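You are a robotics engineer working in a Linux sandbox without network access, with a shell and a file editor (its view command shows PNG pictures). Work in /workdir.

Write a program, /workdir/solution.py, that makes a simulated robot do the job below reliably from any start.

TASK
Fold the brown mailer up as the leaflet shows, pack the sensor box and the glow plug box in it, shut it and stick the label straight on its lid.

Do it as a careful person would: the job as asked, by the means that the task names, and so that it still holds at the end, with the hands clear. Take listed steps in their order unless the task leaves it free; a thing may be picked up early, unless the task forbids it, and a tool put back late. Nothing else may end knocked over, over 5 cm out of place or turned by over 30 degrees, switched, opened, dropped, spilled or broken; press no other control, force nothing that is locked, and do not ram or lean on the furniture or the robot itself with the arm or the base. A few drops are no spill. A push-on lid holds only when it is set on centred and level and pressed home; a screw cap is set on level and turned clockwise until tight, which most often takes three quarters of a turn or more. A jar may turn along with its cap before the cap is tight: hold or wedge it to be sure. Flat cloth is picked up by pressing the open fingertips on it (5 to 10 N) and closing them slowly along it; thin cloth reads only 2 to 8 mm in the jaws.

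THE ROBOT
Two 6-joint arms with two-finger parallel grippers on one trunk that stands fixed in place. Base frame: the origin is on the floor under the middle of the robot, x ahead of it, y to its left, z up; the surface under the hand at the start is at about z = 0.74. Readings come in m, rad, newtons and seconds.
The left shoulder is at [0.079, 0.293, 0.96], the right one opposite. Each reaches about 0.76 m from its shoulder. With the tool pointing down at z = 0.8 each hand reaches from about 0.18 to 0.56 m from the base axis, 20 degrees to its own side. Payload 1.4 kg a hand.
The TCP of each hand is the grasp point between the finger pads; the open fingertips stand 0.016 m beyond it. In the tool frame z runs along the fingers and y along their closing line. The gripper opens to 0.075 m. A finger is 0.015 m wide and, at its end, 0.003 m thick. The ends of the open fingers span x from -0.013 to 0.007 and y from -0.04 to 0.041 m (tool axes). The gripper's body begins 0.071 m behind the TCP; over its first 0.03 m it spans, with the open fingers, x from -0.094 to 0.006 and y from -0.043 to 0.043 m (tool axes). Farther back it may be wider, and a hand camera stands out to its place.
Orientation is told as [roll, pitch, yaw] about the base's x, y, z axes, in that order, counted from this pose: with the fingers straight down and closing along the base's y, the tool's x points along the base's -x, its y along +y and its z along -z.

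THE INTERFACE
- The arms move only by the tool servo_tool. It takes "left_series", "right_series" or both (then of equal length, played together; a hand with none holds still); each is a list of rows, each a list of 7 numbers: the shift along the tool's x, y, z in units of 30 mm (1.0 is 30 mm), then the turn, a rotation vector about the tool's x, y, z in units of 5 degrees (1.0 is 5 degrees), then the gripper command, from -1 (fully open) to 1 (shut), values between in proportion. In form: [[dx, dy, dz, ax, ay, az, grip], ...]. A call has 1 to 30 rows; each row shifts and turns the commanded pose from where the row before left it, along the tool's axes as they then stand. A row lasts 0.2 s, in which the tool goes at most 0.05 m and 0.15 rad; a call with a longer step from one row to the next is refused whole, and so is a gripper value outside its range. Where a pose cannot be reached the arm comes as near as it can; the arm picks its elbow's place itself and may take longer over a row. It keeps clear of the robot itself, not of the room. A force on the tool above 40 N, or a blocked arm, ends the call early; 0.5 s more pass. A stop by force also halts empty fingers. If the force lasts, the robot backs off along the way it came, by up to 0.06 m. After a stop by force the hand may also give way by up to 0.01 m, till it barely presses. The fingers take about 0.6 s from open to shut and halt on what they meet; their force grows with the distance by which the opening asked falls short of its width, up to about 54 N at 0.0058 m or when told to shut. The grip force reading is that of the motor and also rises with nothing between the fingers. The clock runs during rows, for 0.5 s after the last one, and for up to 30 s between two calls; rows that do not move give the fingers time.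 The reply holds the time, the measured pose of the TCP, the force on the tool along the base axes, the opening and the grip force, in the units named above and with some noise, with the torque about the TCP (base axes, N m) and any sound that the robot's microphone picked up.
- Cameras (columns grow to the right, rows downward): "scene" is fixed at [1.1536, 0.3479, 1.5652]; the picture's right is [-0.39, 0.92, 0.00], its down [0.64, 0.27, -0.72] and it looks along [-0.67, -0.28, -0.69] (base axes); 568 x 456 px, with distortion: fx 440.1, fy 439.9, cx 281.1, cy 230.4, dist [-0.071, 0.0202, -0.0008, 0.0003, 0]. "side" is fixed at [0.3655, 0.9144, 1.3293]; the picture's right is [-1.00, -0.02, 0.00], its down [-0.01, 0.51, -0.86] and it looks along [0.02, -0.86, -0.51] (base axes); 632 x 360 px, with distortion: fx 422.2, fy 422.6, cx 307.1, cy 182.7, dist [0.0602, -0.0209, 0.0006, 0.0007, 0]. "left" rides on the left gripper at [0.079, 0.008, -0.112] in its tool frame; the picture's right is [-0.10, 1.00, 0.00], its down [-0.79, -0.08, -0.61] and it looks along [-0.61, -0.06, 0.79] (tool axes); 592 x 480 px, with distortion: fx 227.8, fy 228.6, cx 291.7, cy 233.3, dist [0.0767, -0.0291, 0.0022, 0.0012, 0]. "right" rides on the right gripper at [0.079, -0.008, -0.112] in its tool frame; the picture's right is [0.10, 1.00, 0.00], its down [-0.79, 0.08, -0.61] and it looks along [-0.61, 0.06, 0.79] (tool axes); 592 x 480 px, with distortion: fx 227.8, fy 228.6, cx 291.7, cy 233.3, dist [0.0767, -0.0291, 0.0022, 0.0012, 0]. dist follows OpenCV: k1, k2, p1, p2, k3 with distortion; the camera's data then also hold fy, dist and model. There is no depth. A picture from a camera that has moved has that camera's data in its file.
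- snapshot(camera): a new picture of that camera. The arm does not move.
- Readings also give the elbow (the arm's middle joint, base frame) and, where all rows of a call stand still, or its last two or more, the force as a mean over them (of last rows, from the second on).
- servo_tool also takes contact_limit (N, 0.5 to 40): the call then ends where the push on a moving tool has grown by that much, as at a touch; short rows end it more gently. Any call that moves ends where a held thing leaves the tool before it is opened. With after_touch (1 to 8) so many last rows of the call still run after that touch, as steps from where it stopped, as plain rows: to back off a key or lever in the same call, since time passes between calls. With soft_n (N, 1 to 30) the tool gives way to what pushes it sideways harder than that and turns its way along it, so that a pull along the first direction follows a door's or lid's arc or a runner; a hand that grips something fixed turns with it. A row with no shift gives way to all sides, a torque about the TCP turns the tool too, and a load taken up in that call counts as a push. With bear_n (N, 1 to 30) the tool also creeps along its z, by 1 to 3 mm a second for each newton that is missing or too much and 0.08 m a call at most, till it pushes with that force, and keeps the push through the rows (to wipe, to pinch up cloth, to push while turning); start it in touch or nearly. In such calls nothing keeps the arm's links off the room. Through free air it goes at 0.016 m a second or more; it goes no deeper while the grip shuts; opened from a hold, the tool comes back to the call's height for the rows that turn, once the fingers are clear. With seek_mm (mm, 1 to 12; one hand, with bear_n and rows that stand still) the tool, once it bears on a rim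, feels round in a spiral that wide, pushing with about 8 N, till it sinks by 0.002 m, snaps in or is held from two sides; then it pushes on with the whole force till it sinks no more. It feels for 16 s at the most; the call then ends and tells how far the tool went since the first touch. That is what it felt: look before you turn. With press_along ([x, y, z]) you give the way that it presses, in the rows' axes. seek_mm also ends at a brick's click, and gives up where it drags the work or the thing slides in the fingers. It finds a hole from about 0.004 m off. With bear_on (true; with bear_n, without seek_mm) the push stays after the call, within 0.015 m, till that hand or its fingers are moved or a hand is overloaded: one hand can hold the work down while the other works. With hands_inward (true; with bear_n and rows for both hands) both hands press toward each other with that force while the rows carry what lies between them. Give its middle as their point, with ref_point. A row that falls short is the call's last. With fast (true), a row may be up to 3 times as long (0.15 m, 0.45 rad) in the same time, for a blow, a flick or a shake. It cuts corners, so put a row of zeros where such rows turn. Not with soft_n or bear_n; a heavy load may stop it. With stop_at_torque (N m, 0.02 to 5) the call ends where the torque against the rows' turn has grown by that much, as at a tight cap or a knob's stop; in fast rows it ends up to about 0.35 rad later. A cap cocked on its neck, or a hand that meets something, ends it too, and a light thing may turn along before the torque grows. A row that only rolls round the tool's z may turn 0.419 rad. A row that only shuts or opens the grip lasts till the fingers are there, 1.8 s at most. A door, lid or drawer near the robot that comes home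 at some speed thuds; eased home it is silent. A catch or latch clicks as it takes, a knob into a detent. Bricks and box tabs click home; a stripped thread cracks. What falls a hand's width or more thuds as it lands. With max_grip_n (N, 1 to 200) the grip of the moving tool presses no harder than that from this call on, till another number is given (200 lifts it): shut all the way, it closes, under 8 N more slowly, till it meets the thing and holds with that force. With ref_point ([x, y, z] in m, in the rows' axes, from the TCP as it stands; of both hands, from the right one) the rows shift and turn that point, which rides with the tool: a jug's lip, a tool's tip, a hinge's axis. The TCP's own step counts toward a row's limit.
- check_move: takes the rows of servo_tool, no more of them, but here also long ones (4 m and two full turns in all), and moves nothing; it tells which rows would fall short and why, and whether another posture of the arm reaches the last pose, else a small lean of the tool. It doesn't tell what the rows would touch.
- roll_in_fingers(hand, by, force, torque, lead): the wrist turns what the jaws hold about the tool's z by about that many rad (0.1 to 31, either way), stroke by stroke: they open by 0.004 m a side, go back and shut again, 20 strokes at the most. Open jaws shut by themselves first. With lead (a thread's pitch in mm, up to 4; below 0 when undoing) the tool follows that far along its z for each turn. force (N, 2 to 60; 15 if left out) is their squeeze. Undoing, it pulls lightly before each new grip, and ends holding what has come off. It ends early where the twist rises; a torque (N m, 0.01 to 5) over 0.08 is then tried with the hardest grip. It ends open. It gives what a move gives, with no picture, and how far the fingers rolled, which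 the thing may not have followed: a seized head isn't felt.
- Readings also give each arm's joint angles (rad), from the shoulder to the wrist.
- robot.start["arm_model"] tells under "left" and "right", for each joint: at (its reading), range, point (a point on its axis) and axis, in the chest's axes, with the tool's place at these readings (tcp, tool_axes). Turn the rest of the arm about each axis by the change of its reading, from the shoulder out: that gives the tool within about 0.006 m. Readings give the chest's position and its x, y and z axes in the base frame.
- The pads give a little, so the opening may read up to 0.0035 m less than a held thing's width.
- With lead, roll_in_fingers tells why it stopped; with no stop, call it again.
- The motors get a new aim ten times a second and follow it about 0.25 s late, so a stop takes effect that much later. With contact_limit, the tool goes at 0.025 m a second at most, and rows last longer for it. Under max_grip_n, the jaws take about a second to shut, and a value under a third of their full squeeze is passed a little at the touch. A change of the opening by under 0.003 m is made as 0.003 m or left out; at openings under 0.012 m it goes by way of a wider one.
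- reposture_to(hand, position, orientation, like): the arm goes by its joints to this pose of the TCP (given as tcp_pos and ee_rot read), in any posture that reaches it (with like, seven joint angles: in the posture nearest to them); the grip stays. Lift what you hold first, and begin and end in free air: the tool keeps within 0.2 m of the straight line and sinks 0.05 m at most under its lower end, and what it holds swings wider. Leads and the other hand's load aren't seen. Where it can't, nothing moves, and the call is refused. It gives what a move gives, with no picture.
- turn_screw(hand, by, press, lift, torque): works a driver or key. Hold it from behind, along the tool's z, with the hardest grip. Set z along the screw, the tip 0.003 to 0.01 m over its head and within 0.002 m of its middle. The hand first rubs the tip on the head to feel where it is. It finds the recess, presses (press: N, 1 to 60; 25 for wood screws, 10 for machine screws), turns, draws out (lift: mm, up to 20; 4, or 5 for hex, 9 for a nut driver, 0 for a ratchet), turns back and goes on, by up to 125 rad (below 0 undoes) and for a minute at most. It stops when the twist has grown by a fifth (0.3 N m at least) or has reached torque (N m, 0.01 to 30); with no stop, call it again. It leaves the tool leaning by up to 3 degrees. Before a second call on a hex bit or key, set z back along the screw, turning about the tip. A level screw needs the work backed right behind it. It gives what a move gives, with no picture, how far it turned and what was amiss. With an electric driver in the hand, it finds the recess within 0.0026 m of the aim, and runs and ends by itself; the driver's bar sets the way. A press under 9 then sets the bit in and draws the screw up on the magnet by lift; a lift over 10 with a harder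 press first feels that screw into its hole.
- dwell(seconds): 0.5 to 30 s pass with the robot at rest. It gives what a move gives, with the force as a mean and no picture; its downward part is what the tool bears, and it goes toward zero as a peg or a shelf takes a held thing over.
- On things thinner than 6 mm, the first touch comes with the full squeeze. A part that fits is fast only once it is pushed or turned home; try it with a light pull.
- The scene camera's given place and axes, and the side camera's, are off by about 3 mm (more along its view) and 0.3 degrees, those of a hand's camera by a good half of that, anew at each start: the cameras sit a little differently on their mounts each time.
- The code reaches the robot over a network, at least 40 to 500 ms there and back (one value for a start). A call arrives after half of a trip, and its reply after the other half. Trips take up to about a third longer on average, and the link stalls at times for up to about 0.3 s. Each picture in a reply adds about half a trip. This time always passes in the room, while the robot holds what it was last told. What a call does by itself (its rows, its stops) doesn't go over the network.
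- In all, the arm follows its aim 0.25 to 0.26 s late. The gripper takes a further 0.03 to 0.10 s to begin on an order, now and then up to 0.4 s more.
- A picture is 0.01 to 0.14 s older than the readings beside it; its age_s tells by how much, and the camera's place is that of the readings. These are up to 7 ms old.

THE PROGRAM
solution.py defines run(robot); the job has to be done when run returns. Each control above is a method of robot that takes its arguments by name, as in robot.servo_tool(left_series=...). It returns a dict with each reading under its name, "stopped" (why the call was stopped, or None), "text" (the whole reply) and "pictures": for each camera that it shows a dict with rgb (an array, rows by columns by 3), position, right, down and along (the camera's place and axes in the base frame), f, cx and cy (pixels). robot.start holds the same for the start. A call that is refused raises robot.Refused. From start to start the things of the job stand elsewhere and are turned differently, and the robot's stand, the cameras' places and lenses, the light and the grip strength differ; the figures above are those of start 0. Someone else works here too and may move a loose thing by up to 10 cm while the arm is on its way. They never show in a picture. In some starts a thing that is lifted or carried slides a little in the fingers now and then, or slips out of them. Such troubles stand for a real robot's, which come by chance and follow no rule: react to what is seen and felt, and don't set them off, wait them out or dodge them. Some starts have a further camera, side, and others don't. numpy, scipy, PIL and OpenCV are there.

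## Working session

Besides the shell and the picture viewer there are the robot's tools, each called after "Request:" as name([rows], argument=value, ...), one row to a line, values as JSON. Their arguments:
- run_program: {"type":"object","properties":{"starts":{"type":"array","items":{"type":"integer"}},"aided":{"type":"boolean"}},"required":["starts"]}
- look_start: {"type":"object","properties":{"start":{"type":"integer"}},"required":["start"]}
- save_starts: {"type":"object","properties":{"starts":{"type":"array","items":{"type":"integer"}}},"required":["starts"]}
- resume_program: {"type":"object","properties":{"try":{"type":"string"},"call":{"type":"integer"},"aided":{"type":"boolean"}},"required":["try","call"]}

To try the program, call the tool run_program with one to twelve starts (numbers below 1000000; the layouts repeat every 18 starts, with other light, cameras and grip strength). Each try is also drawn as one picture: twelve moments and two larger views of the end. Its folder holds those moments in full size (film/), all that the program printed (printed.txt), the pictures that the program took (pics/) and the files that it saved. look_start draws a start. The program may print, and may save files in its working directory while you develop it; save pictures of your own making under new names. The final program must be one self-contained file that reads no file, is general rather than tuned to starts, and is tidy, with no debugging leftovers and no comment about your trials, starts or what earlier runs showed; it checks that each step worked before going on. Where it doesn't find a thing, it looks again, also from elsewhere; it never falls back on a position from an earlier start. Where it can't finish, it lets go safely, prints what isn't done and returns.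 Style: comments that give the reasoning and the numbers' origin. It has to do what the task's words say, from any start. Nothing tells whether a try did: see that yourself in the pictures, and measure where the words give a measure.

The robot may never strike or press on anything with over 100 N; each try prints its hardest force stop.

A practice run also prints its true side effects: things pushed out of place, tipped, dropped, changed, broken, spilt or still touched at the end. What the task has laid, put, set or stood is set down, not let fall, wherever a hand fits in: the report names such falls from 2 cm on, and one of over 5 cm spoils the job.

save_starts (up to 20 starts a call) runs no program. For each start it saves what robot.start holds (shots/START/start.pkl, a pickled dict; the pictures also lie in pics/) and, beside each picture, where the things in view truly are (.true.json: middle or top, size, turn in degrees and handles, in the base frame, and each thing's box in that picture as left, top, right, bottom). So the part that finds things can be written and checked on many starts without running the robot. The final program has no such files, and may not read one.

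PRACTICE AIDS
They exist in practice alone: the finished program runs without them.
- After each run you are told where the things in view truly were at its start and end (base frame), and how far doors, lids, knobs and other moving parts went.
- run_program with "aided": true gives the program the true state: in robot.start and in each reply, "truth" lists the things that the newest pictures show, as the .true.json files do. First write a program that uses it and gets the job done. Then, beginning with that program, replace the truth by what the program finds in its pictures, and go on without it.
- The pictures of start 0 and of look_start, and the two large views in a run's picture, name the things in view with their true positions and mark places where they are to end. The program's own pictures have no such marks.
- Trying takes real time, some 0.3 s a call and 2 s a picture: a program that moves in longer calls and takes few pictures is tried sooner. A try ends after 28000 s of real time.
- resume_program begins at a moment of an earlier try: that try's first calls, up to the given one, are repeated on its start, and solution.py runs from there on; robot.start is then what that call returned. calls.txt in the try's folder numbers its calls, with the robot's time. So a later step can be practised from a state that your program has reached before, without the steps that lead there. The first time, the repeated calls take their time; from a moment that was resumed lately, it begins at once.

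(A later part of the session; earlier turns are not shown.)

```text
truly, parts that move: brown mailer right outer wall turns from 90 (shut) to 0 (open) degrees: -0 at the start, -0 to 90.4 on the way, 89.6 at the end; brown mailer right wall top turns from 90 (shut) to 0 (open) degrees: 0 at the start, -0.3 to 99 on the way, 84.1 at the end; brown mailer right front ear turns from 90 (shut) to 0 (open) degrees: -0 at the start, -19.8 to 146.8 on the way, 89.5 at the end; brown mailer left inner wall turns from 90 (shut) to 0 (open) degrees: 0 at the start, 0 to 103 on the way, 94.5 at the end; brown mailer right back ear turns from 90 (shut) to 0 (open) degrees: 0 at the start, -27.9 to 139.7 on the way, 89.5 at the end; brown mailer right inner wall turns from 90 (shut) to 0 (open) degrees: 0 at the start, 0 to 97.6 on the way, 95.3 at the end; brown mailer left wall top turns from 90 (shut) to 0 (open) degrees: 0 at the start, -0.3 to 98.1 on the way, 84.8 at the end; brown mailer front wall turns from 90 (shut) to 0 (open) degrees: -0 at the start, -0 to 143.7 on the way, 89.3 at the end

start 9003: the program ran to its end; ended at 1404 s after 997 calls; force stops 0; side effects: none; picture: runs/087_start9003/film.png
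truly, at the start (base frame, m): brown mailer middle [0.439, 0.108, 0.741], turned -64.0 degrees; sensor box middle [0.507, 0.553, 0.75], turned 140.0 degrees; brown mailer inside top [0.443, 0.11, 0.743], turned -64.0 degrees; glow plug box middle [0.398, 0.463, 0.749], turned 75.0 degrees; label middle [0.38, -0.268, 0.815], turned -92.0 degrees; brown mailer front wall middle [0.361, 0.07, 0.741], turned to 0.0 degrees (shut 90.0, open 0.0); brown mailer right front ear middle [0.411, -0.032, 0.741], turned to -0.0 degrees (shut 90.0, open 0.0); brown mailer left inner wall middle [0.352, 0.288, 0.741], turned to 0.0 degrees (shut 90.0, open 0.0); brown mailer left wall top middle [0.367, 0.256, 0.741], turned to 0.0 degrees (shut 90.0, open 0.0); brown mailer left front ear middle [0.312, 0.173, 0.741], turned to -0.0 degrees (shut 90.0, open 0.0); brown mailer left outer wall middle [0.384, 0.222, 0.741], turned to -0.0 degrees (shut 90.0, open 0.0); brown mailer right outer wall middle [0.495, -0.006, 0.741], turned to -0.0 degrees (shut 90.0, open 0.0); brown mailer right wall top middle [0.511, -0.039, 0.741], turned to 0.0 degrees (shut 90.0, open 0.0); brown mailer left back ear middle [0.467, 0.248, 0.741], turned to 0.0 degrees (shut 90.0, open 0.0); brown mailer right inner wall middle [0.527, -0.072, 0.741], turned to 0.0 degrees (shut 90.0, open 0.0); label feeder middle [0.423, -0.269, 0.777], turned -92.0 degrees
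truly, at the end (base frame, m): label middle [0.375, 0.001, 0.808], turned -79.0 degrees; label feeder middle [0.423, -0.269, 0.777], turned -92.0 degrees; brown mailer left wall top middle [0.356, 0.11, 0.809], turned to 83.3 degrees (shut 90.0, open 0.0); brown mailer left outer wall middle [0.356, 0.113, 0.775], turned to 89.6 degrees (shut 90.0, open 0.0); brown mailer left inner wall middle [0.357, 0.106, 0.776], turned to 96.0 degrees (shut 90.0, open 0.0); brown mailer left lid wing middle [0.36, 0.099, 0.782], turned to 97.3 degrees (shut 90.0, open 0.0); brown mailer right wall top middle [0.389, -0.068, 0.809], turned to 82.1 degrees (shut 90.0, open 0.0); brown mailer right outer wall middle [0.389, -0.071, 0.775], turned to 89.6 degrees (shut 90.0, open 0.0); brown mailer right inner wall middle [0.388, -0.064, 0.776], turned to 97.2 degrees (shut 90.0, open 0.0); brown mailer right lid wing middle [0.388, -0.056, 0.782], turned to 96.9 degrees (shut 90.0, open 0.0); brown mailer lid middle [0.373, 0.021, 0.806], turned to 91.4 degrees (shut 90.0, open 0.0); brown mailer front wall middle [0.319, 0.011, 0.775], turned to 89.3 degrees (shut 90.0, open 0.0); brown mailer tuck flap middle [0.322, 0.012, 0.774], turned to 88.2 degrees (shut 90.0, open 0.0); brown mailer back wall middle [0.425, 0.031, 0.775], turned to 91.1 degrees (shut 90.0, open 0.0)
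truly, parts that move: brown mailer front wall turns from 90 (shut) to 0 (open) degrees: 0 at the start, 0 to 146.5 on the way, 89.3 at the end; brown mailer right front ear turns from 90 (shut) to 0 (open) degrees: -0 at the start, -27.9 to 149.1 on the way, 89.5 at the end; brown mailer left inner wall turns from 90 (shut) to 0 (open) degrees: 0 at the start, -0.1 to 109.8 on the way, 96 at the end; brown mailer left wall top turns from 90 (shut) to 0 (open) degrees: 0 at the start, -0.2 to 97.9 on the way, 83.3 at the end; brown mailer left front ear turns from 90 (shut) to 0 (open) degrees: -0 at the start, -27.9 to 147.3 on the way, 89.5 at the end; brown mailer left outer wall turns from 90 (shut) to 0 (open) degrees: -0 at the start, -0 to 90.4 on the way, 89.6 at the end; brown mailer right outer wall turns from 90 (shut) to 0 (open) degrees: -0 at the start, -0.1 to 90.4 on the way, 89.6 at the end; brown mailer right wall top turns from 90 (shut) to 0 (open) degrees: 0 at the start, -0.4 to 98.1 on the way, 82.1 at the end
setting the glow plug box straight: the fingers have no room beside it
setting the glow plug box straight: the fingers have no room beside it
setting the glow plug box straight: the fingers have no room beside it
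setting the glow plug box straight: the fingers have no room beside it
setting the glow plug box straight: the fingers have no room beside it
```

```bash
cd /workdir && cmp solution.py bak/final086.py && echo same && cat tmp/c71.py | head -60 && python3 tmp/c71.py 087; ls -d */087* 087* 2>/dev/null
```

```text
same
import sys,glob,cv2,numpy as np,re
pre=sys.argv[1]
ims=[];ends=[]
def tile(im,c,half,tag):
    im=cv2.copyMakeBorder(im,half,half,half,half,cv2.BORDER_CONSTANT); x,y=int(c[0]),int(c[1]); t=cv2.resize(im[y:y+2*half,x:x+2*half],(250,250),interpolation=cv2.INTER_CUBIC)
    t=(255*(t/255.)**0.75).astype(np.uint8); cv2.putText(t,tag,(4,244),0,0.55,(0,255,255),2); return t
for d in sorted(glob.glob(f'/workdir/runs/{pre}_*')):
    F=sorted((f for f in glob.glob(d+'/pics/*.png') if 'left' in f or 'right' in f),key=lambda f:int(re.search(r'(\d+)_\w+\.png',f).group(1)))
    best=(0,None,None)
    for k,f in enumerate(F):
        if k<0.6*len(F): continue
        im=cv2.imread(f); h=cv2.cvtColor(cv2.GaussianBlur(im,(0,0),1),cv2.COLOR_BGR2HSV).astype(int)
        g=((h[...,0]>45)&(h[...,0]<85)&(h[...,1]>70)&(h[...,2]>25)).astype(np.float32); b=((h[...,0]>102)&(h[...,0]<135)&(h[...,1]>60)&(h[...,2]>30)).astype(np.float32)
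        br=((h[...,0]>5)&(h[...,0]<22)&(h[...,1]>90)).astype(np.float32)
        s=np.minimum(np.minimum(cv2.blur(g,(91,91)),cv2.blur(b,(91,91))),cv2.blur(br,(91,91))/6); m=s.max()
        if m>best[0]:
            ys,xs=np.nonzero(s>0.9*m); best=(m,f,(xs.mean(),ys.mean()))
    ims.append(tile(cv2.imread(best[1]),best[2],120,d[-3:]+' '+best[1].split('/')[-1][:-4]))
    f=[f for f in F if 'right' in f][-1]; ends.append(tile(cv2.imread(f),(296,160),130,d[-3:]+' end'))
while len(ims)%6: ims.append(ims[0]*0); ends.append(ims[0]*0)
cv2.imwrite('/workdir/tmp/a.png',np.vstack([np.hstack(L[i:i+6]) for i in range(0,len(ims),6) for L in (ims,ends)]))
runs/087_start212
runs/087_start213
runs/087_start214
runs/087_start215
runs/087_start216
runs/087_start217
runs/087_start4011
runs/087_start5028
runs/087_start6019
runs/087_start7031
runs/087_start8024
runs/087_start9003
```

View /workdir/tmp/a.png

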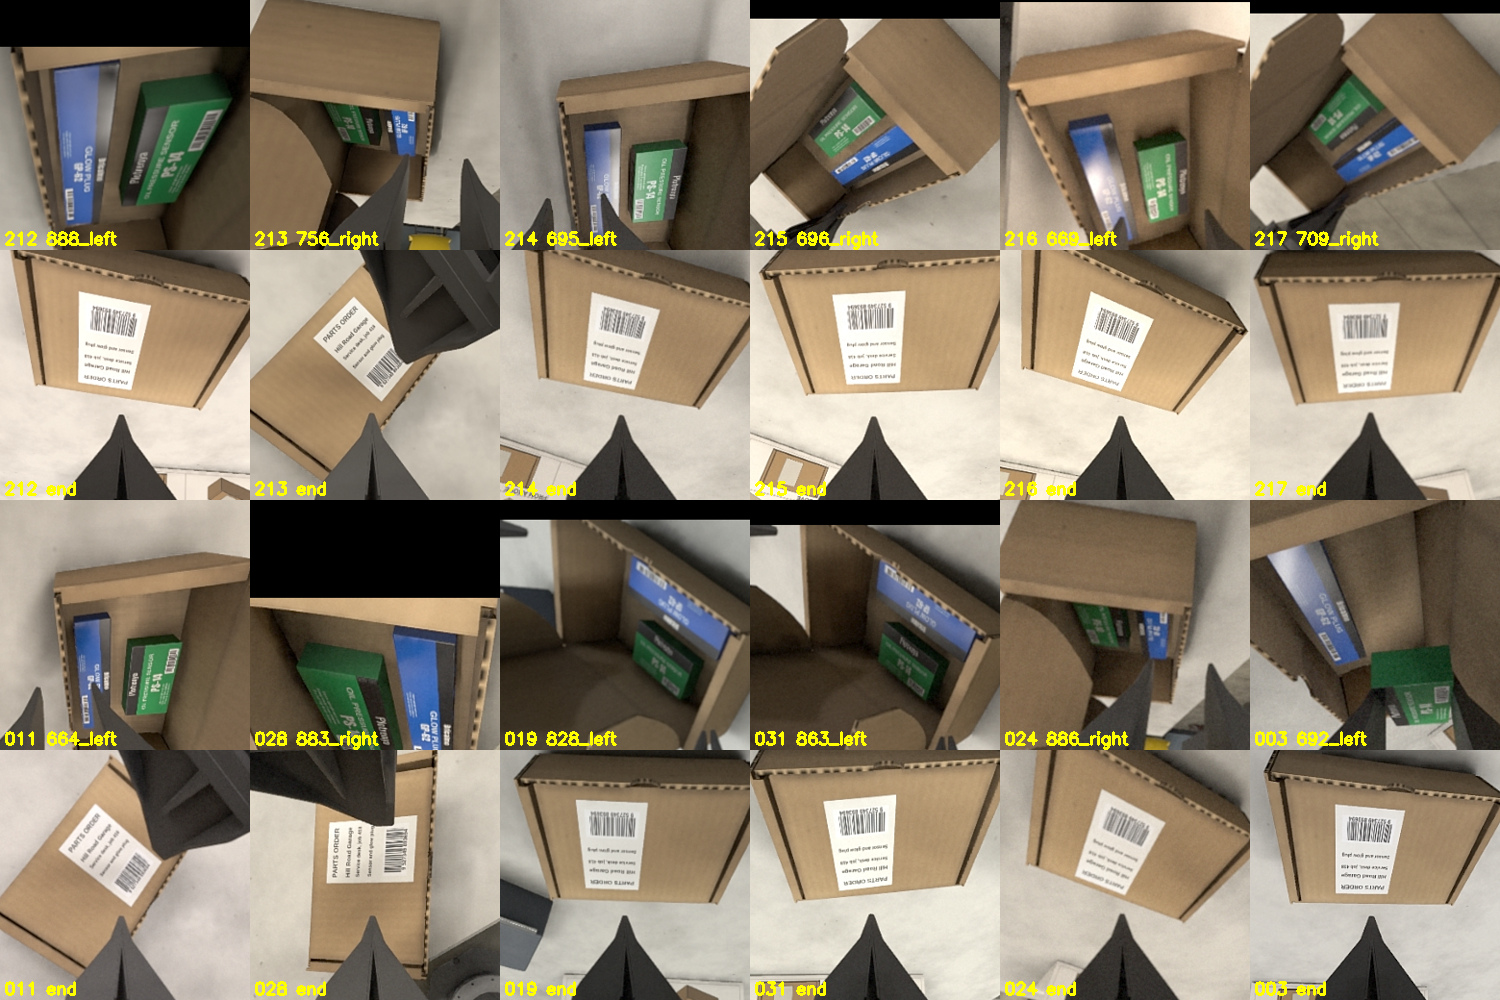

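```bash
cd /workdir && ls runs/087_start9003 && cut -c1-220 runs/087_start9003/printed.txt | head -40 && ls runs/087_start9003/pics | grep png | wc -l && wc -l solution.py
```

```text
calls.txt
film
film.png
pics
printed.txt
solution.py
setting the glow plug box straight: the fingers have no room beside it
setting the glow plug box straight: the fingers have no room beside it
setting the glow plug box straight: the fingers have no room beside it
setting the glow plug box straight: the fingers have no room beside it
setting the glow plug box straight: the fingers have no room beside it
296
2643 solution.py
```

```bash
cd /workdir && ls runs/087_start9003/pics | grep png | awk -F_ '$1>=560 && $1<=800' | tr '\n' ' '; grep -n "no room beside it" -B32 -A25 solution.py | cut -c1-200
```

```text
581_scene.png 582_side.png 583_left.png 584_right.png 585_scene.png 586_side.png 587_left.png 588_right.png 592_left.png 595_scene.png 596_side.png 597_left.png 610_left.png 620_scene.png 621_side.png 622_left.png 623_right.png 625_left.png 640_scene.png 641_side.png 642_left.png 643_right.png 645_left.png 652_scene.png 653_side.png 654_left.png 655_right.png 656_scene.png 657_side.png 658_left.png 659_right.png 660_scene.png 661_side.png 662_left.png 663_right.png 664_scene.png 665_side.png 666_left.png 667_right.png 668_scene.png 669_side.png 670_left.png 671_right.png 672_scene.png 673_side.png 674_left.png 675_right.png 677_scene.png 678_side.png 679_left.png 692_left.png 702_scene.png 703_side.png 704_left.png 705_right.png 707_left.png 720_scene.png 721_side.png 722_left.png 723_right.png 725_left.png 735_right.png 748_scene.png 749_side.png 750_left.png 751_right.png 753_right.png 771_scene.png 772_side.png 773_left.png 774_right.png 778_left.png 780_right.png 789_left.png 2323-
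2324-    def pack(self, name):
2325-        down = berth_aim(name, lean=self.take(name))
2326-        # Where there is room, the box stays low over the table as far as the lid and then goes round its wing.
2327-        for step in (mm(-215, 140, 18), mm(-215, 40, 112), mm(-160, 0, 112)):
2328-            aim = down.moved(step - down.at[1, 3] * Y)
2329-            box = apply(self.tracker.frame @ aim.at, self.arms["left"].load[:, :3])
2330-            spare = min(clearance((box, 0.02), self.obstacles()), clearance((box, 0.035), TRUNK))
2331-            if spare > 0 and self.room_here([("left", aim)]) > 0.4:
2332-                with suppress(Blocked):
2333-                    self.bear(aim.within(self.tracker.frame))
2334-        self.bear(self.placed([down.moved(0.085 * Z)])[0])
2335-        self.confirm("left")
2336-        self.lower(self.placed([backed(down, 0.068)])[0])
2337-        self.set_in(name, down)
2338-
2339-    def set_in(self, name, down):
2340-        self.put_down(self.placed([down])[0], 0.008, 0.085)
2341-        self.laid.add(name)
2342-
2343-    def berthed(self, name):
2344-        """Whether a box has been set down square, its ends 4 mm inside where the wings come down."""
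2345-        x, _, yaw = self.packed[name]
2346-        return name in self.laid and abs(x) + BOXES[name][0] / 2 < 0.068 and abs(yaw) < rad(12)
2347-
2348-    def repack(self, name):
2349-        """Takes up a box that has fallen into the mailer or lies awry in it, and sets it down in its berth."""
2350-        aside = min(0, BERTHS[name][0] - self.packed[name][0]) * X
2351-        grasp = berth_aim(name, self.packed[name], width=BOXES[name][1] + 0.012).moved(aside)
2352-        down = berth_aim(name).moved(aside)
2353-        walls = panel_blocks(self.tracker["mailer"], ("front", "back", "left inner", "right inner"))
2354-        if self.comfort("left", self.placed([grasp])[0].at[None], grasp.width, walls, 0.003)[0] < -1:
2355:            raise Failed("the fingers have no room beside it")
2356-        self.go("left", backed(grasp, 0.085))
2357-        for aim in (backed(grasp, 0.025), grasp):
2358-            self.arrive("left", aim)
2359-        self.grip("left", 0, max_grip_n=GENTLE_N)
2360-        del self.packed[name]
2361-        self.move("left", self.placed([backed(Aim(grasp.at), 0.012), backed(down, 0.012)]), 0.06)
2362-        self.set_in(name, down)
2363-
2364-    def push_forward(self):
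2365-        """Spreads the jaws between the first box and the back wall, which leaves 10 mm for the tuck.
2366-
2367-        A plain push would slide the light mailer along. A second push adds what the first fell short by."""
2368-        short = self.packed.pop("glow plug box")[1] - FRONT_BERTH
2369-        way = 0.036 + short * (short < 0.007)
2370-        self.go("left", backed(spread_aim(0), 0.085))
2371-        self.arrive("left", spread_aim(0))
2372-        self.move("left", self.placed([spread_aim(part) for part in np.linspace(0.2, 1, 7) * way]), 0.05)
2373-        self.drive("left", [], limit=3, tolerance=0.0015)
2374-        end = Aim(spread_aim(way).at, 0.03)
2375-        self.move("left", self.placed([end, backed(end, 0.085)]), 0.1)
2376-
2377-    # -------------------------------------------------------------- the lid
2378-
2379-    def bend_tuck(self):
2380-        def turning(lid, tuck, rest):
```

View /workdir/runs/087_start9003/film.png

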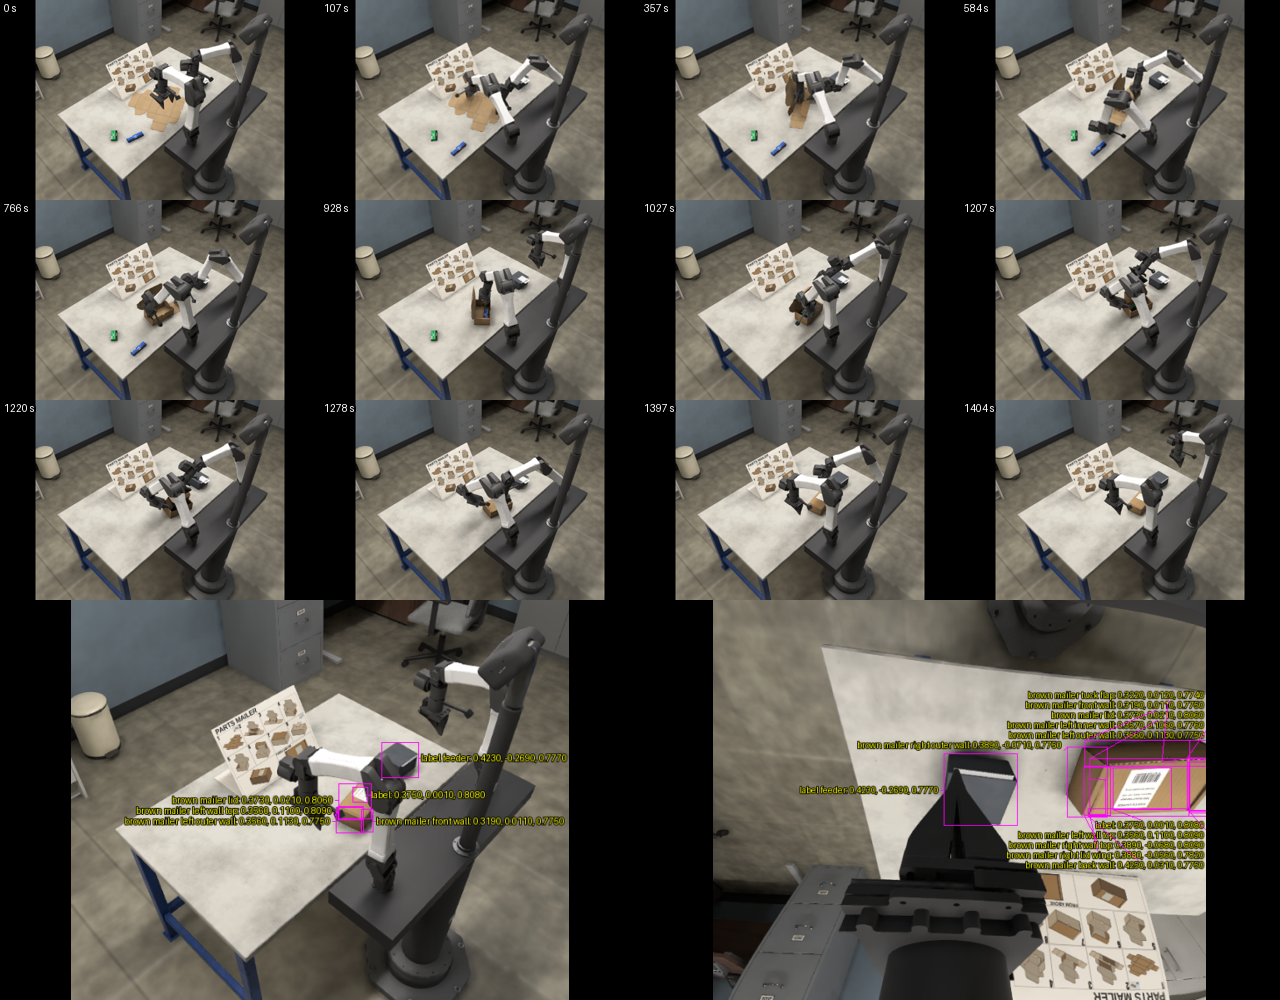

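```bash
cd /workdir && python3 - <<'E'
import cv2,numpy as np
d='runs/087_start9003/pics/'
N=['610_left','622_left','625_left','642_left','645_left','654_left','692_left','704_left','707_left','722_left','725_left','735_right']
T=[]
for n in N:
    im=cv2.imread(d+n+'.png')[0:360,106:486]
    im=(255*(im/255.)**0.75).astype(np.uint8)
    cv2.putText(im,n,(4,350),0,0.6,(0,255,255),2);T.append(im)
cv2.imwrite('tmp/b9003.png',np.vstack([np.hstack(T[i:i+4]) for i in (0,4,8)]))
E
grep -n "berthed\|repack" solution.py | cut -c1-200
```

```text
2343:    def berthed(self, name):
2348:    def repack(self, name):
2557:                    Step(f"setting the {name} straight", partial(self.repack, name), partial(self.berthed, name), eases=True, left=aims)]
```

View /workdir/tmp/b9003.png

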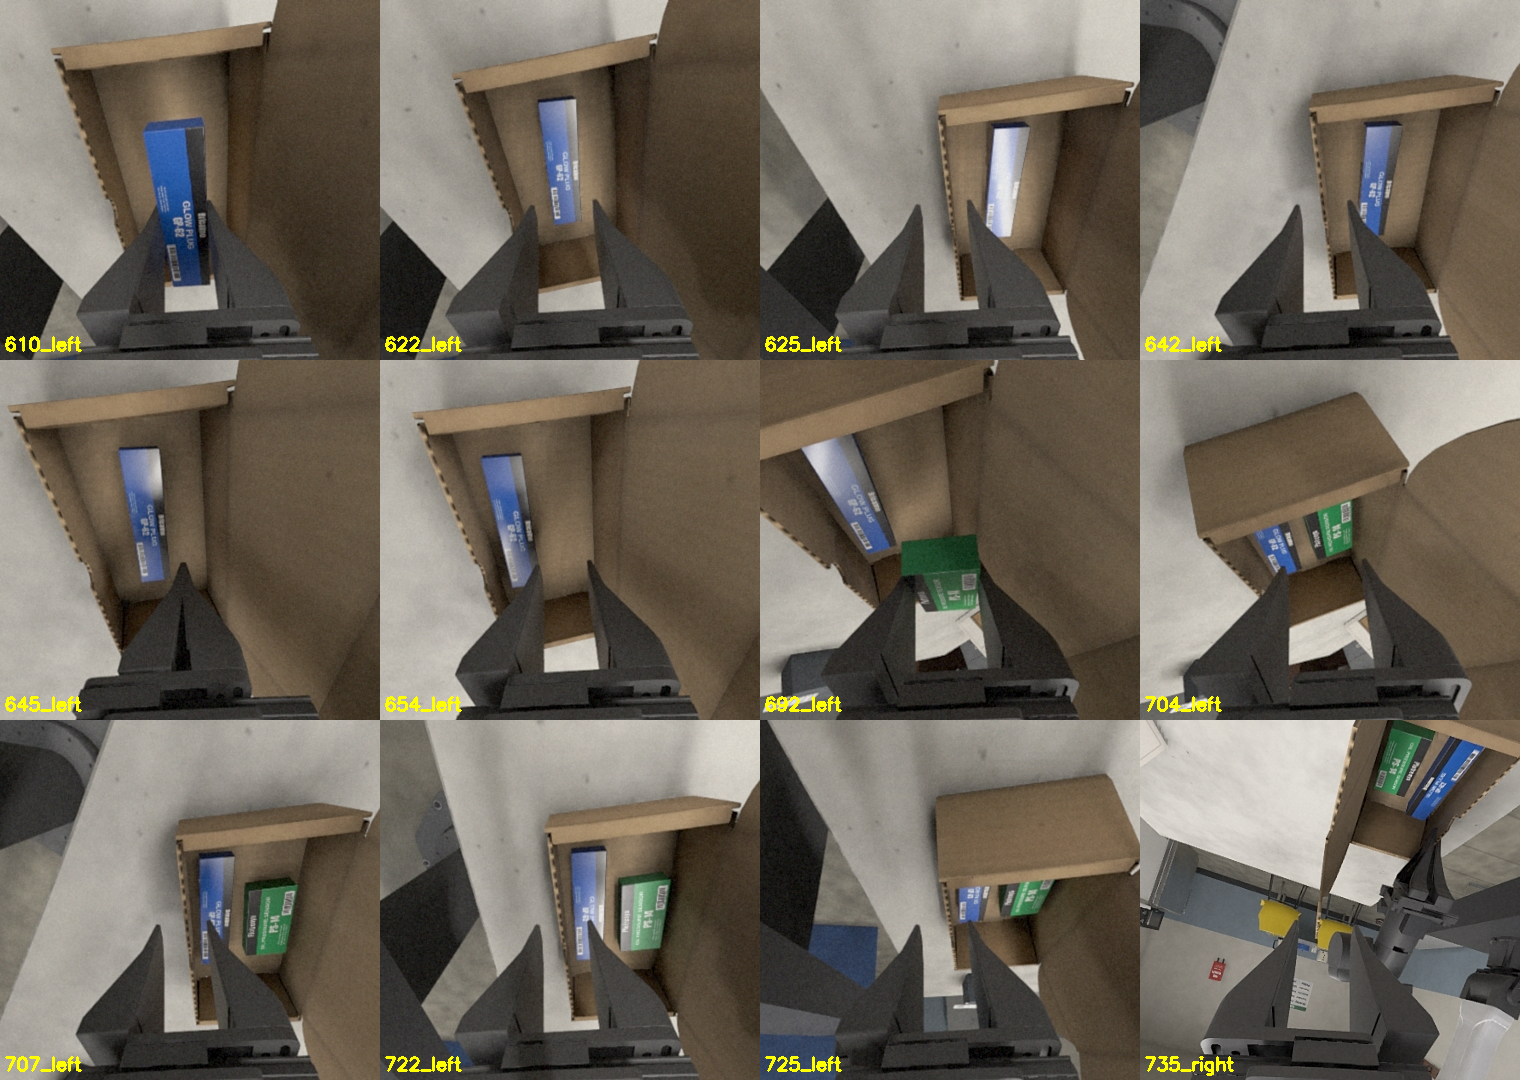

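```bash
cd /workdir && python3 -m py_compile solution.py && echo compiles; cmp solution.py runs/087_start9003/solution.py && cmp solution.py runs/086_start200/solution.py && echo "same file as in both runs"; grep -nE "truth|open\(|imwrite|imread|pickle|np\.(load|save)|TODO|debug|start ?[0-9]|trial" solution.py | cut -c1-160; grep -nE "^(import|from) " solution.py; head -22 solution.py | cut -c1-170; tail -32 solution.py | cut -c1-170; for f in runs/08[67]_*/printed.txt; do [ -s $f ] && echo "$f: $(sort $f | uniq -c | cut -c1-140)"; done
```

```text
compiles
same file as in both runs
16:from contextlib import suppress
17:from functools import partial, reduce
18:from itertools import dropwhile, product
20:import cv2
21:import numpy as np
22:from scipy.ndimage import map_coordinates
23:from scipy.spatial.transform import Rotation
"""Folds the brown mailer, packs the two boxes in it, shuts it and sticks the label on its lid.

The mailer is modelled as panels joined by creases. Fitting that model's outline to the pictures
gives its place and the angle of every crease, and at the same time the errors of the arms and
cameras. All hand paths are written in the mailer's frame; before each of the leaflet's steps the
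mailer is slid to where both arms have room for it.

Card springs back, so each fold is bent past square and held there. After every step the mailer is
looked at again, and the first step that the pictures show undone is done next: that also mends
what has sprung open, slipped out of the hand or been moved by someone else.

Lengths are in metres and angles in radians, except for crease angles and the tables of hand
poses, which are in degrees and millimetres.
"""

from contextlib import suppress
from functools import partial, reduce
from itertools import dropwhile, product

import cv2
import numpy as np
from scipy.ndimage import map_coordinates
                continue
            step, *later = self.pending(stages)
            if step.tries <= 0:
                raise Failed(f"{step.what} did not succeed")
            try:
                self.attempt(step, [other.needs for other in later if other.needs])
                step.tries -= 1
                self.awkward = []
            except (Failed, self.robot.Refused) as trouble:
                print(f"{step.what}: {trouble}")
                step.tries -= 0.5 if isinstance(trouble, Moved) else 1
                self.withdraw()
                if isinstance(trouble, Blocked):
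                    self.awkward.append(self.tracker["mailer"][:3].copy())
                    self.park_both()
                self.tracker.loosen(0.005, 7)
            self.review()


def run(robot):
    job = Job(robot)
    stages = job.stages()
    try:
        job.survey()
        job.work(stages)
    except (Failed, robot.Refused) as trouble:
        print(f"Stopping: {trouble}.")
        print("Not done: " + "; ".join(step.what for step in job.pending(stages) if not step.eases) + ".")
    finally:
        with suppress(robot.Refused):
            job.withdraw()
            job.park_both()
runs/086_start204/printed.txt:       1 packing the glow plug box: the mailer keeps moving
runs/087_start9003/printed.txt:       5 setting the glow plug box straight: the fingers have no room beside it
```

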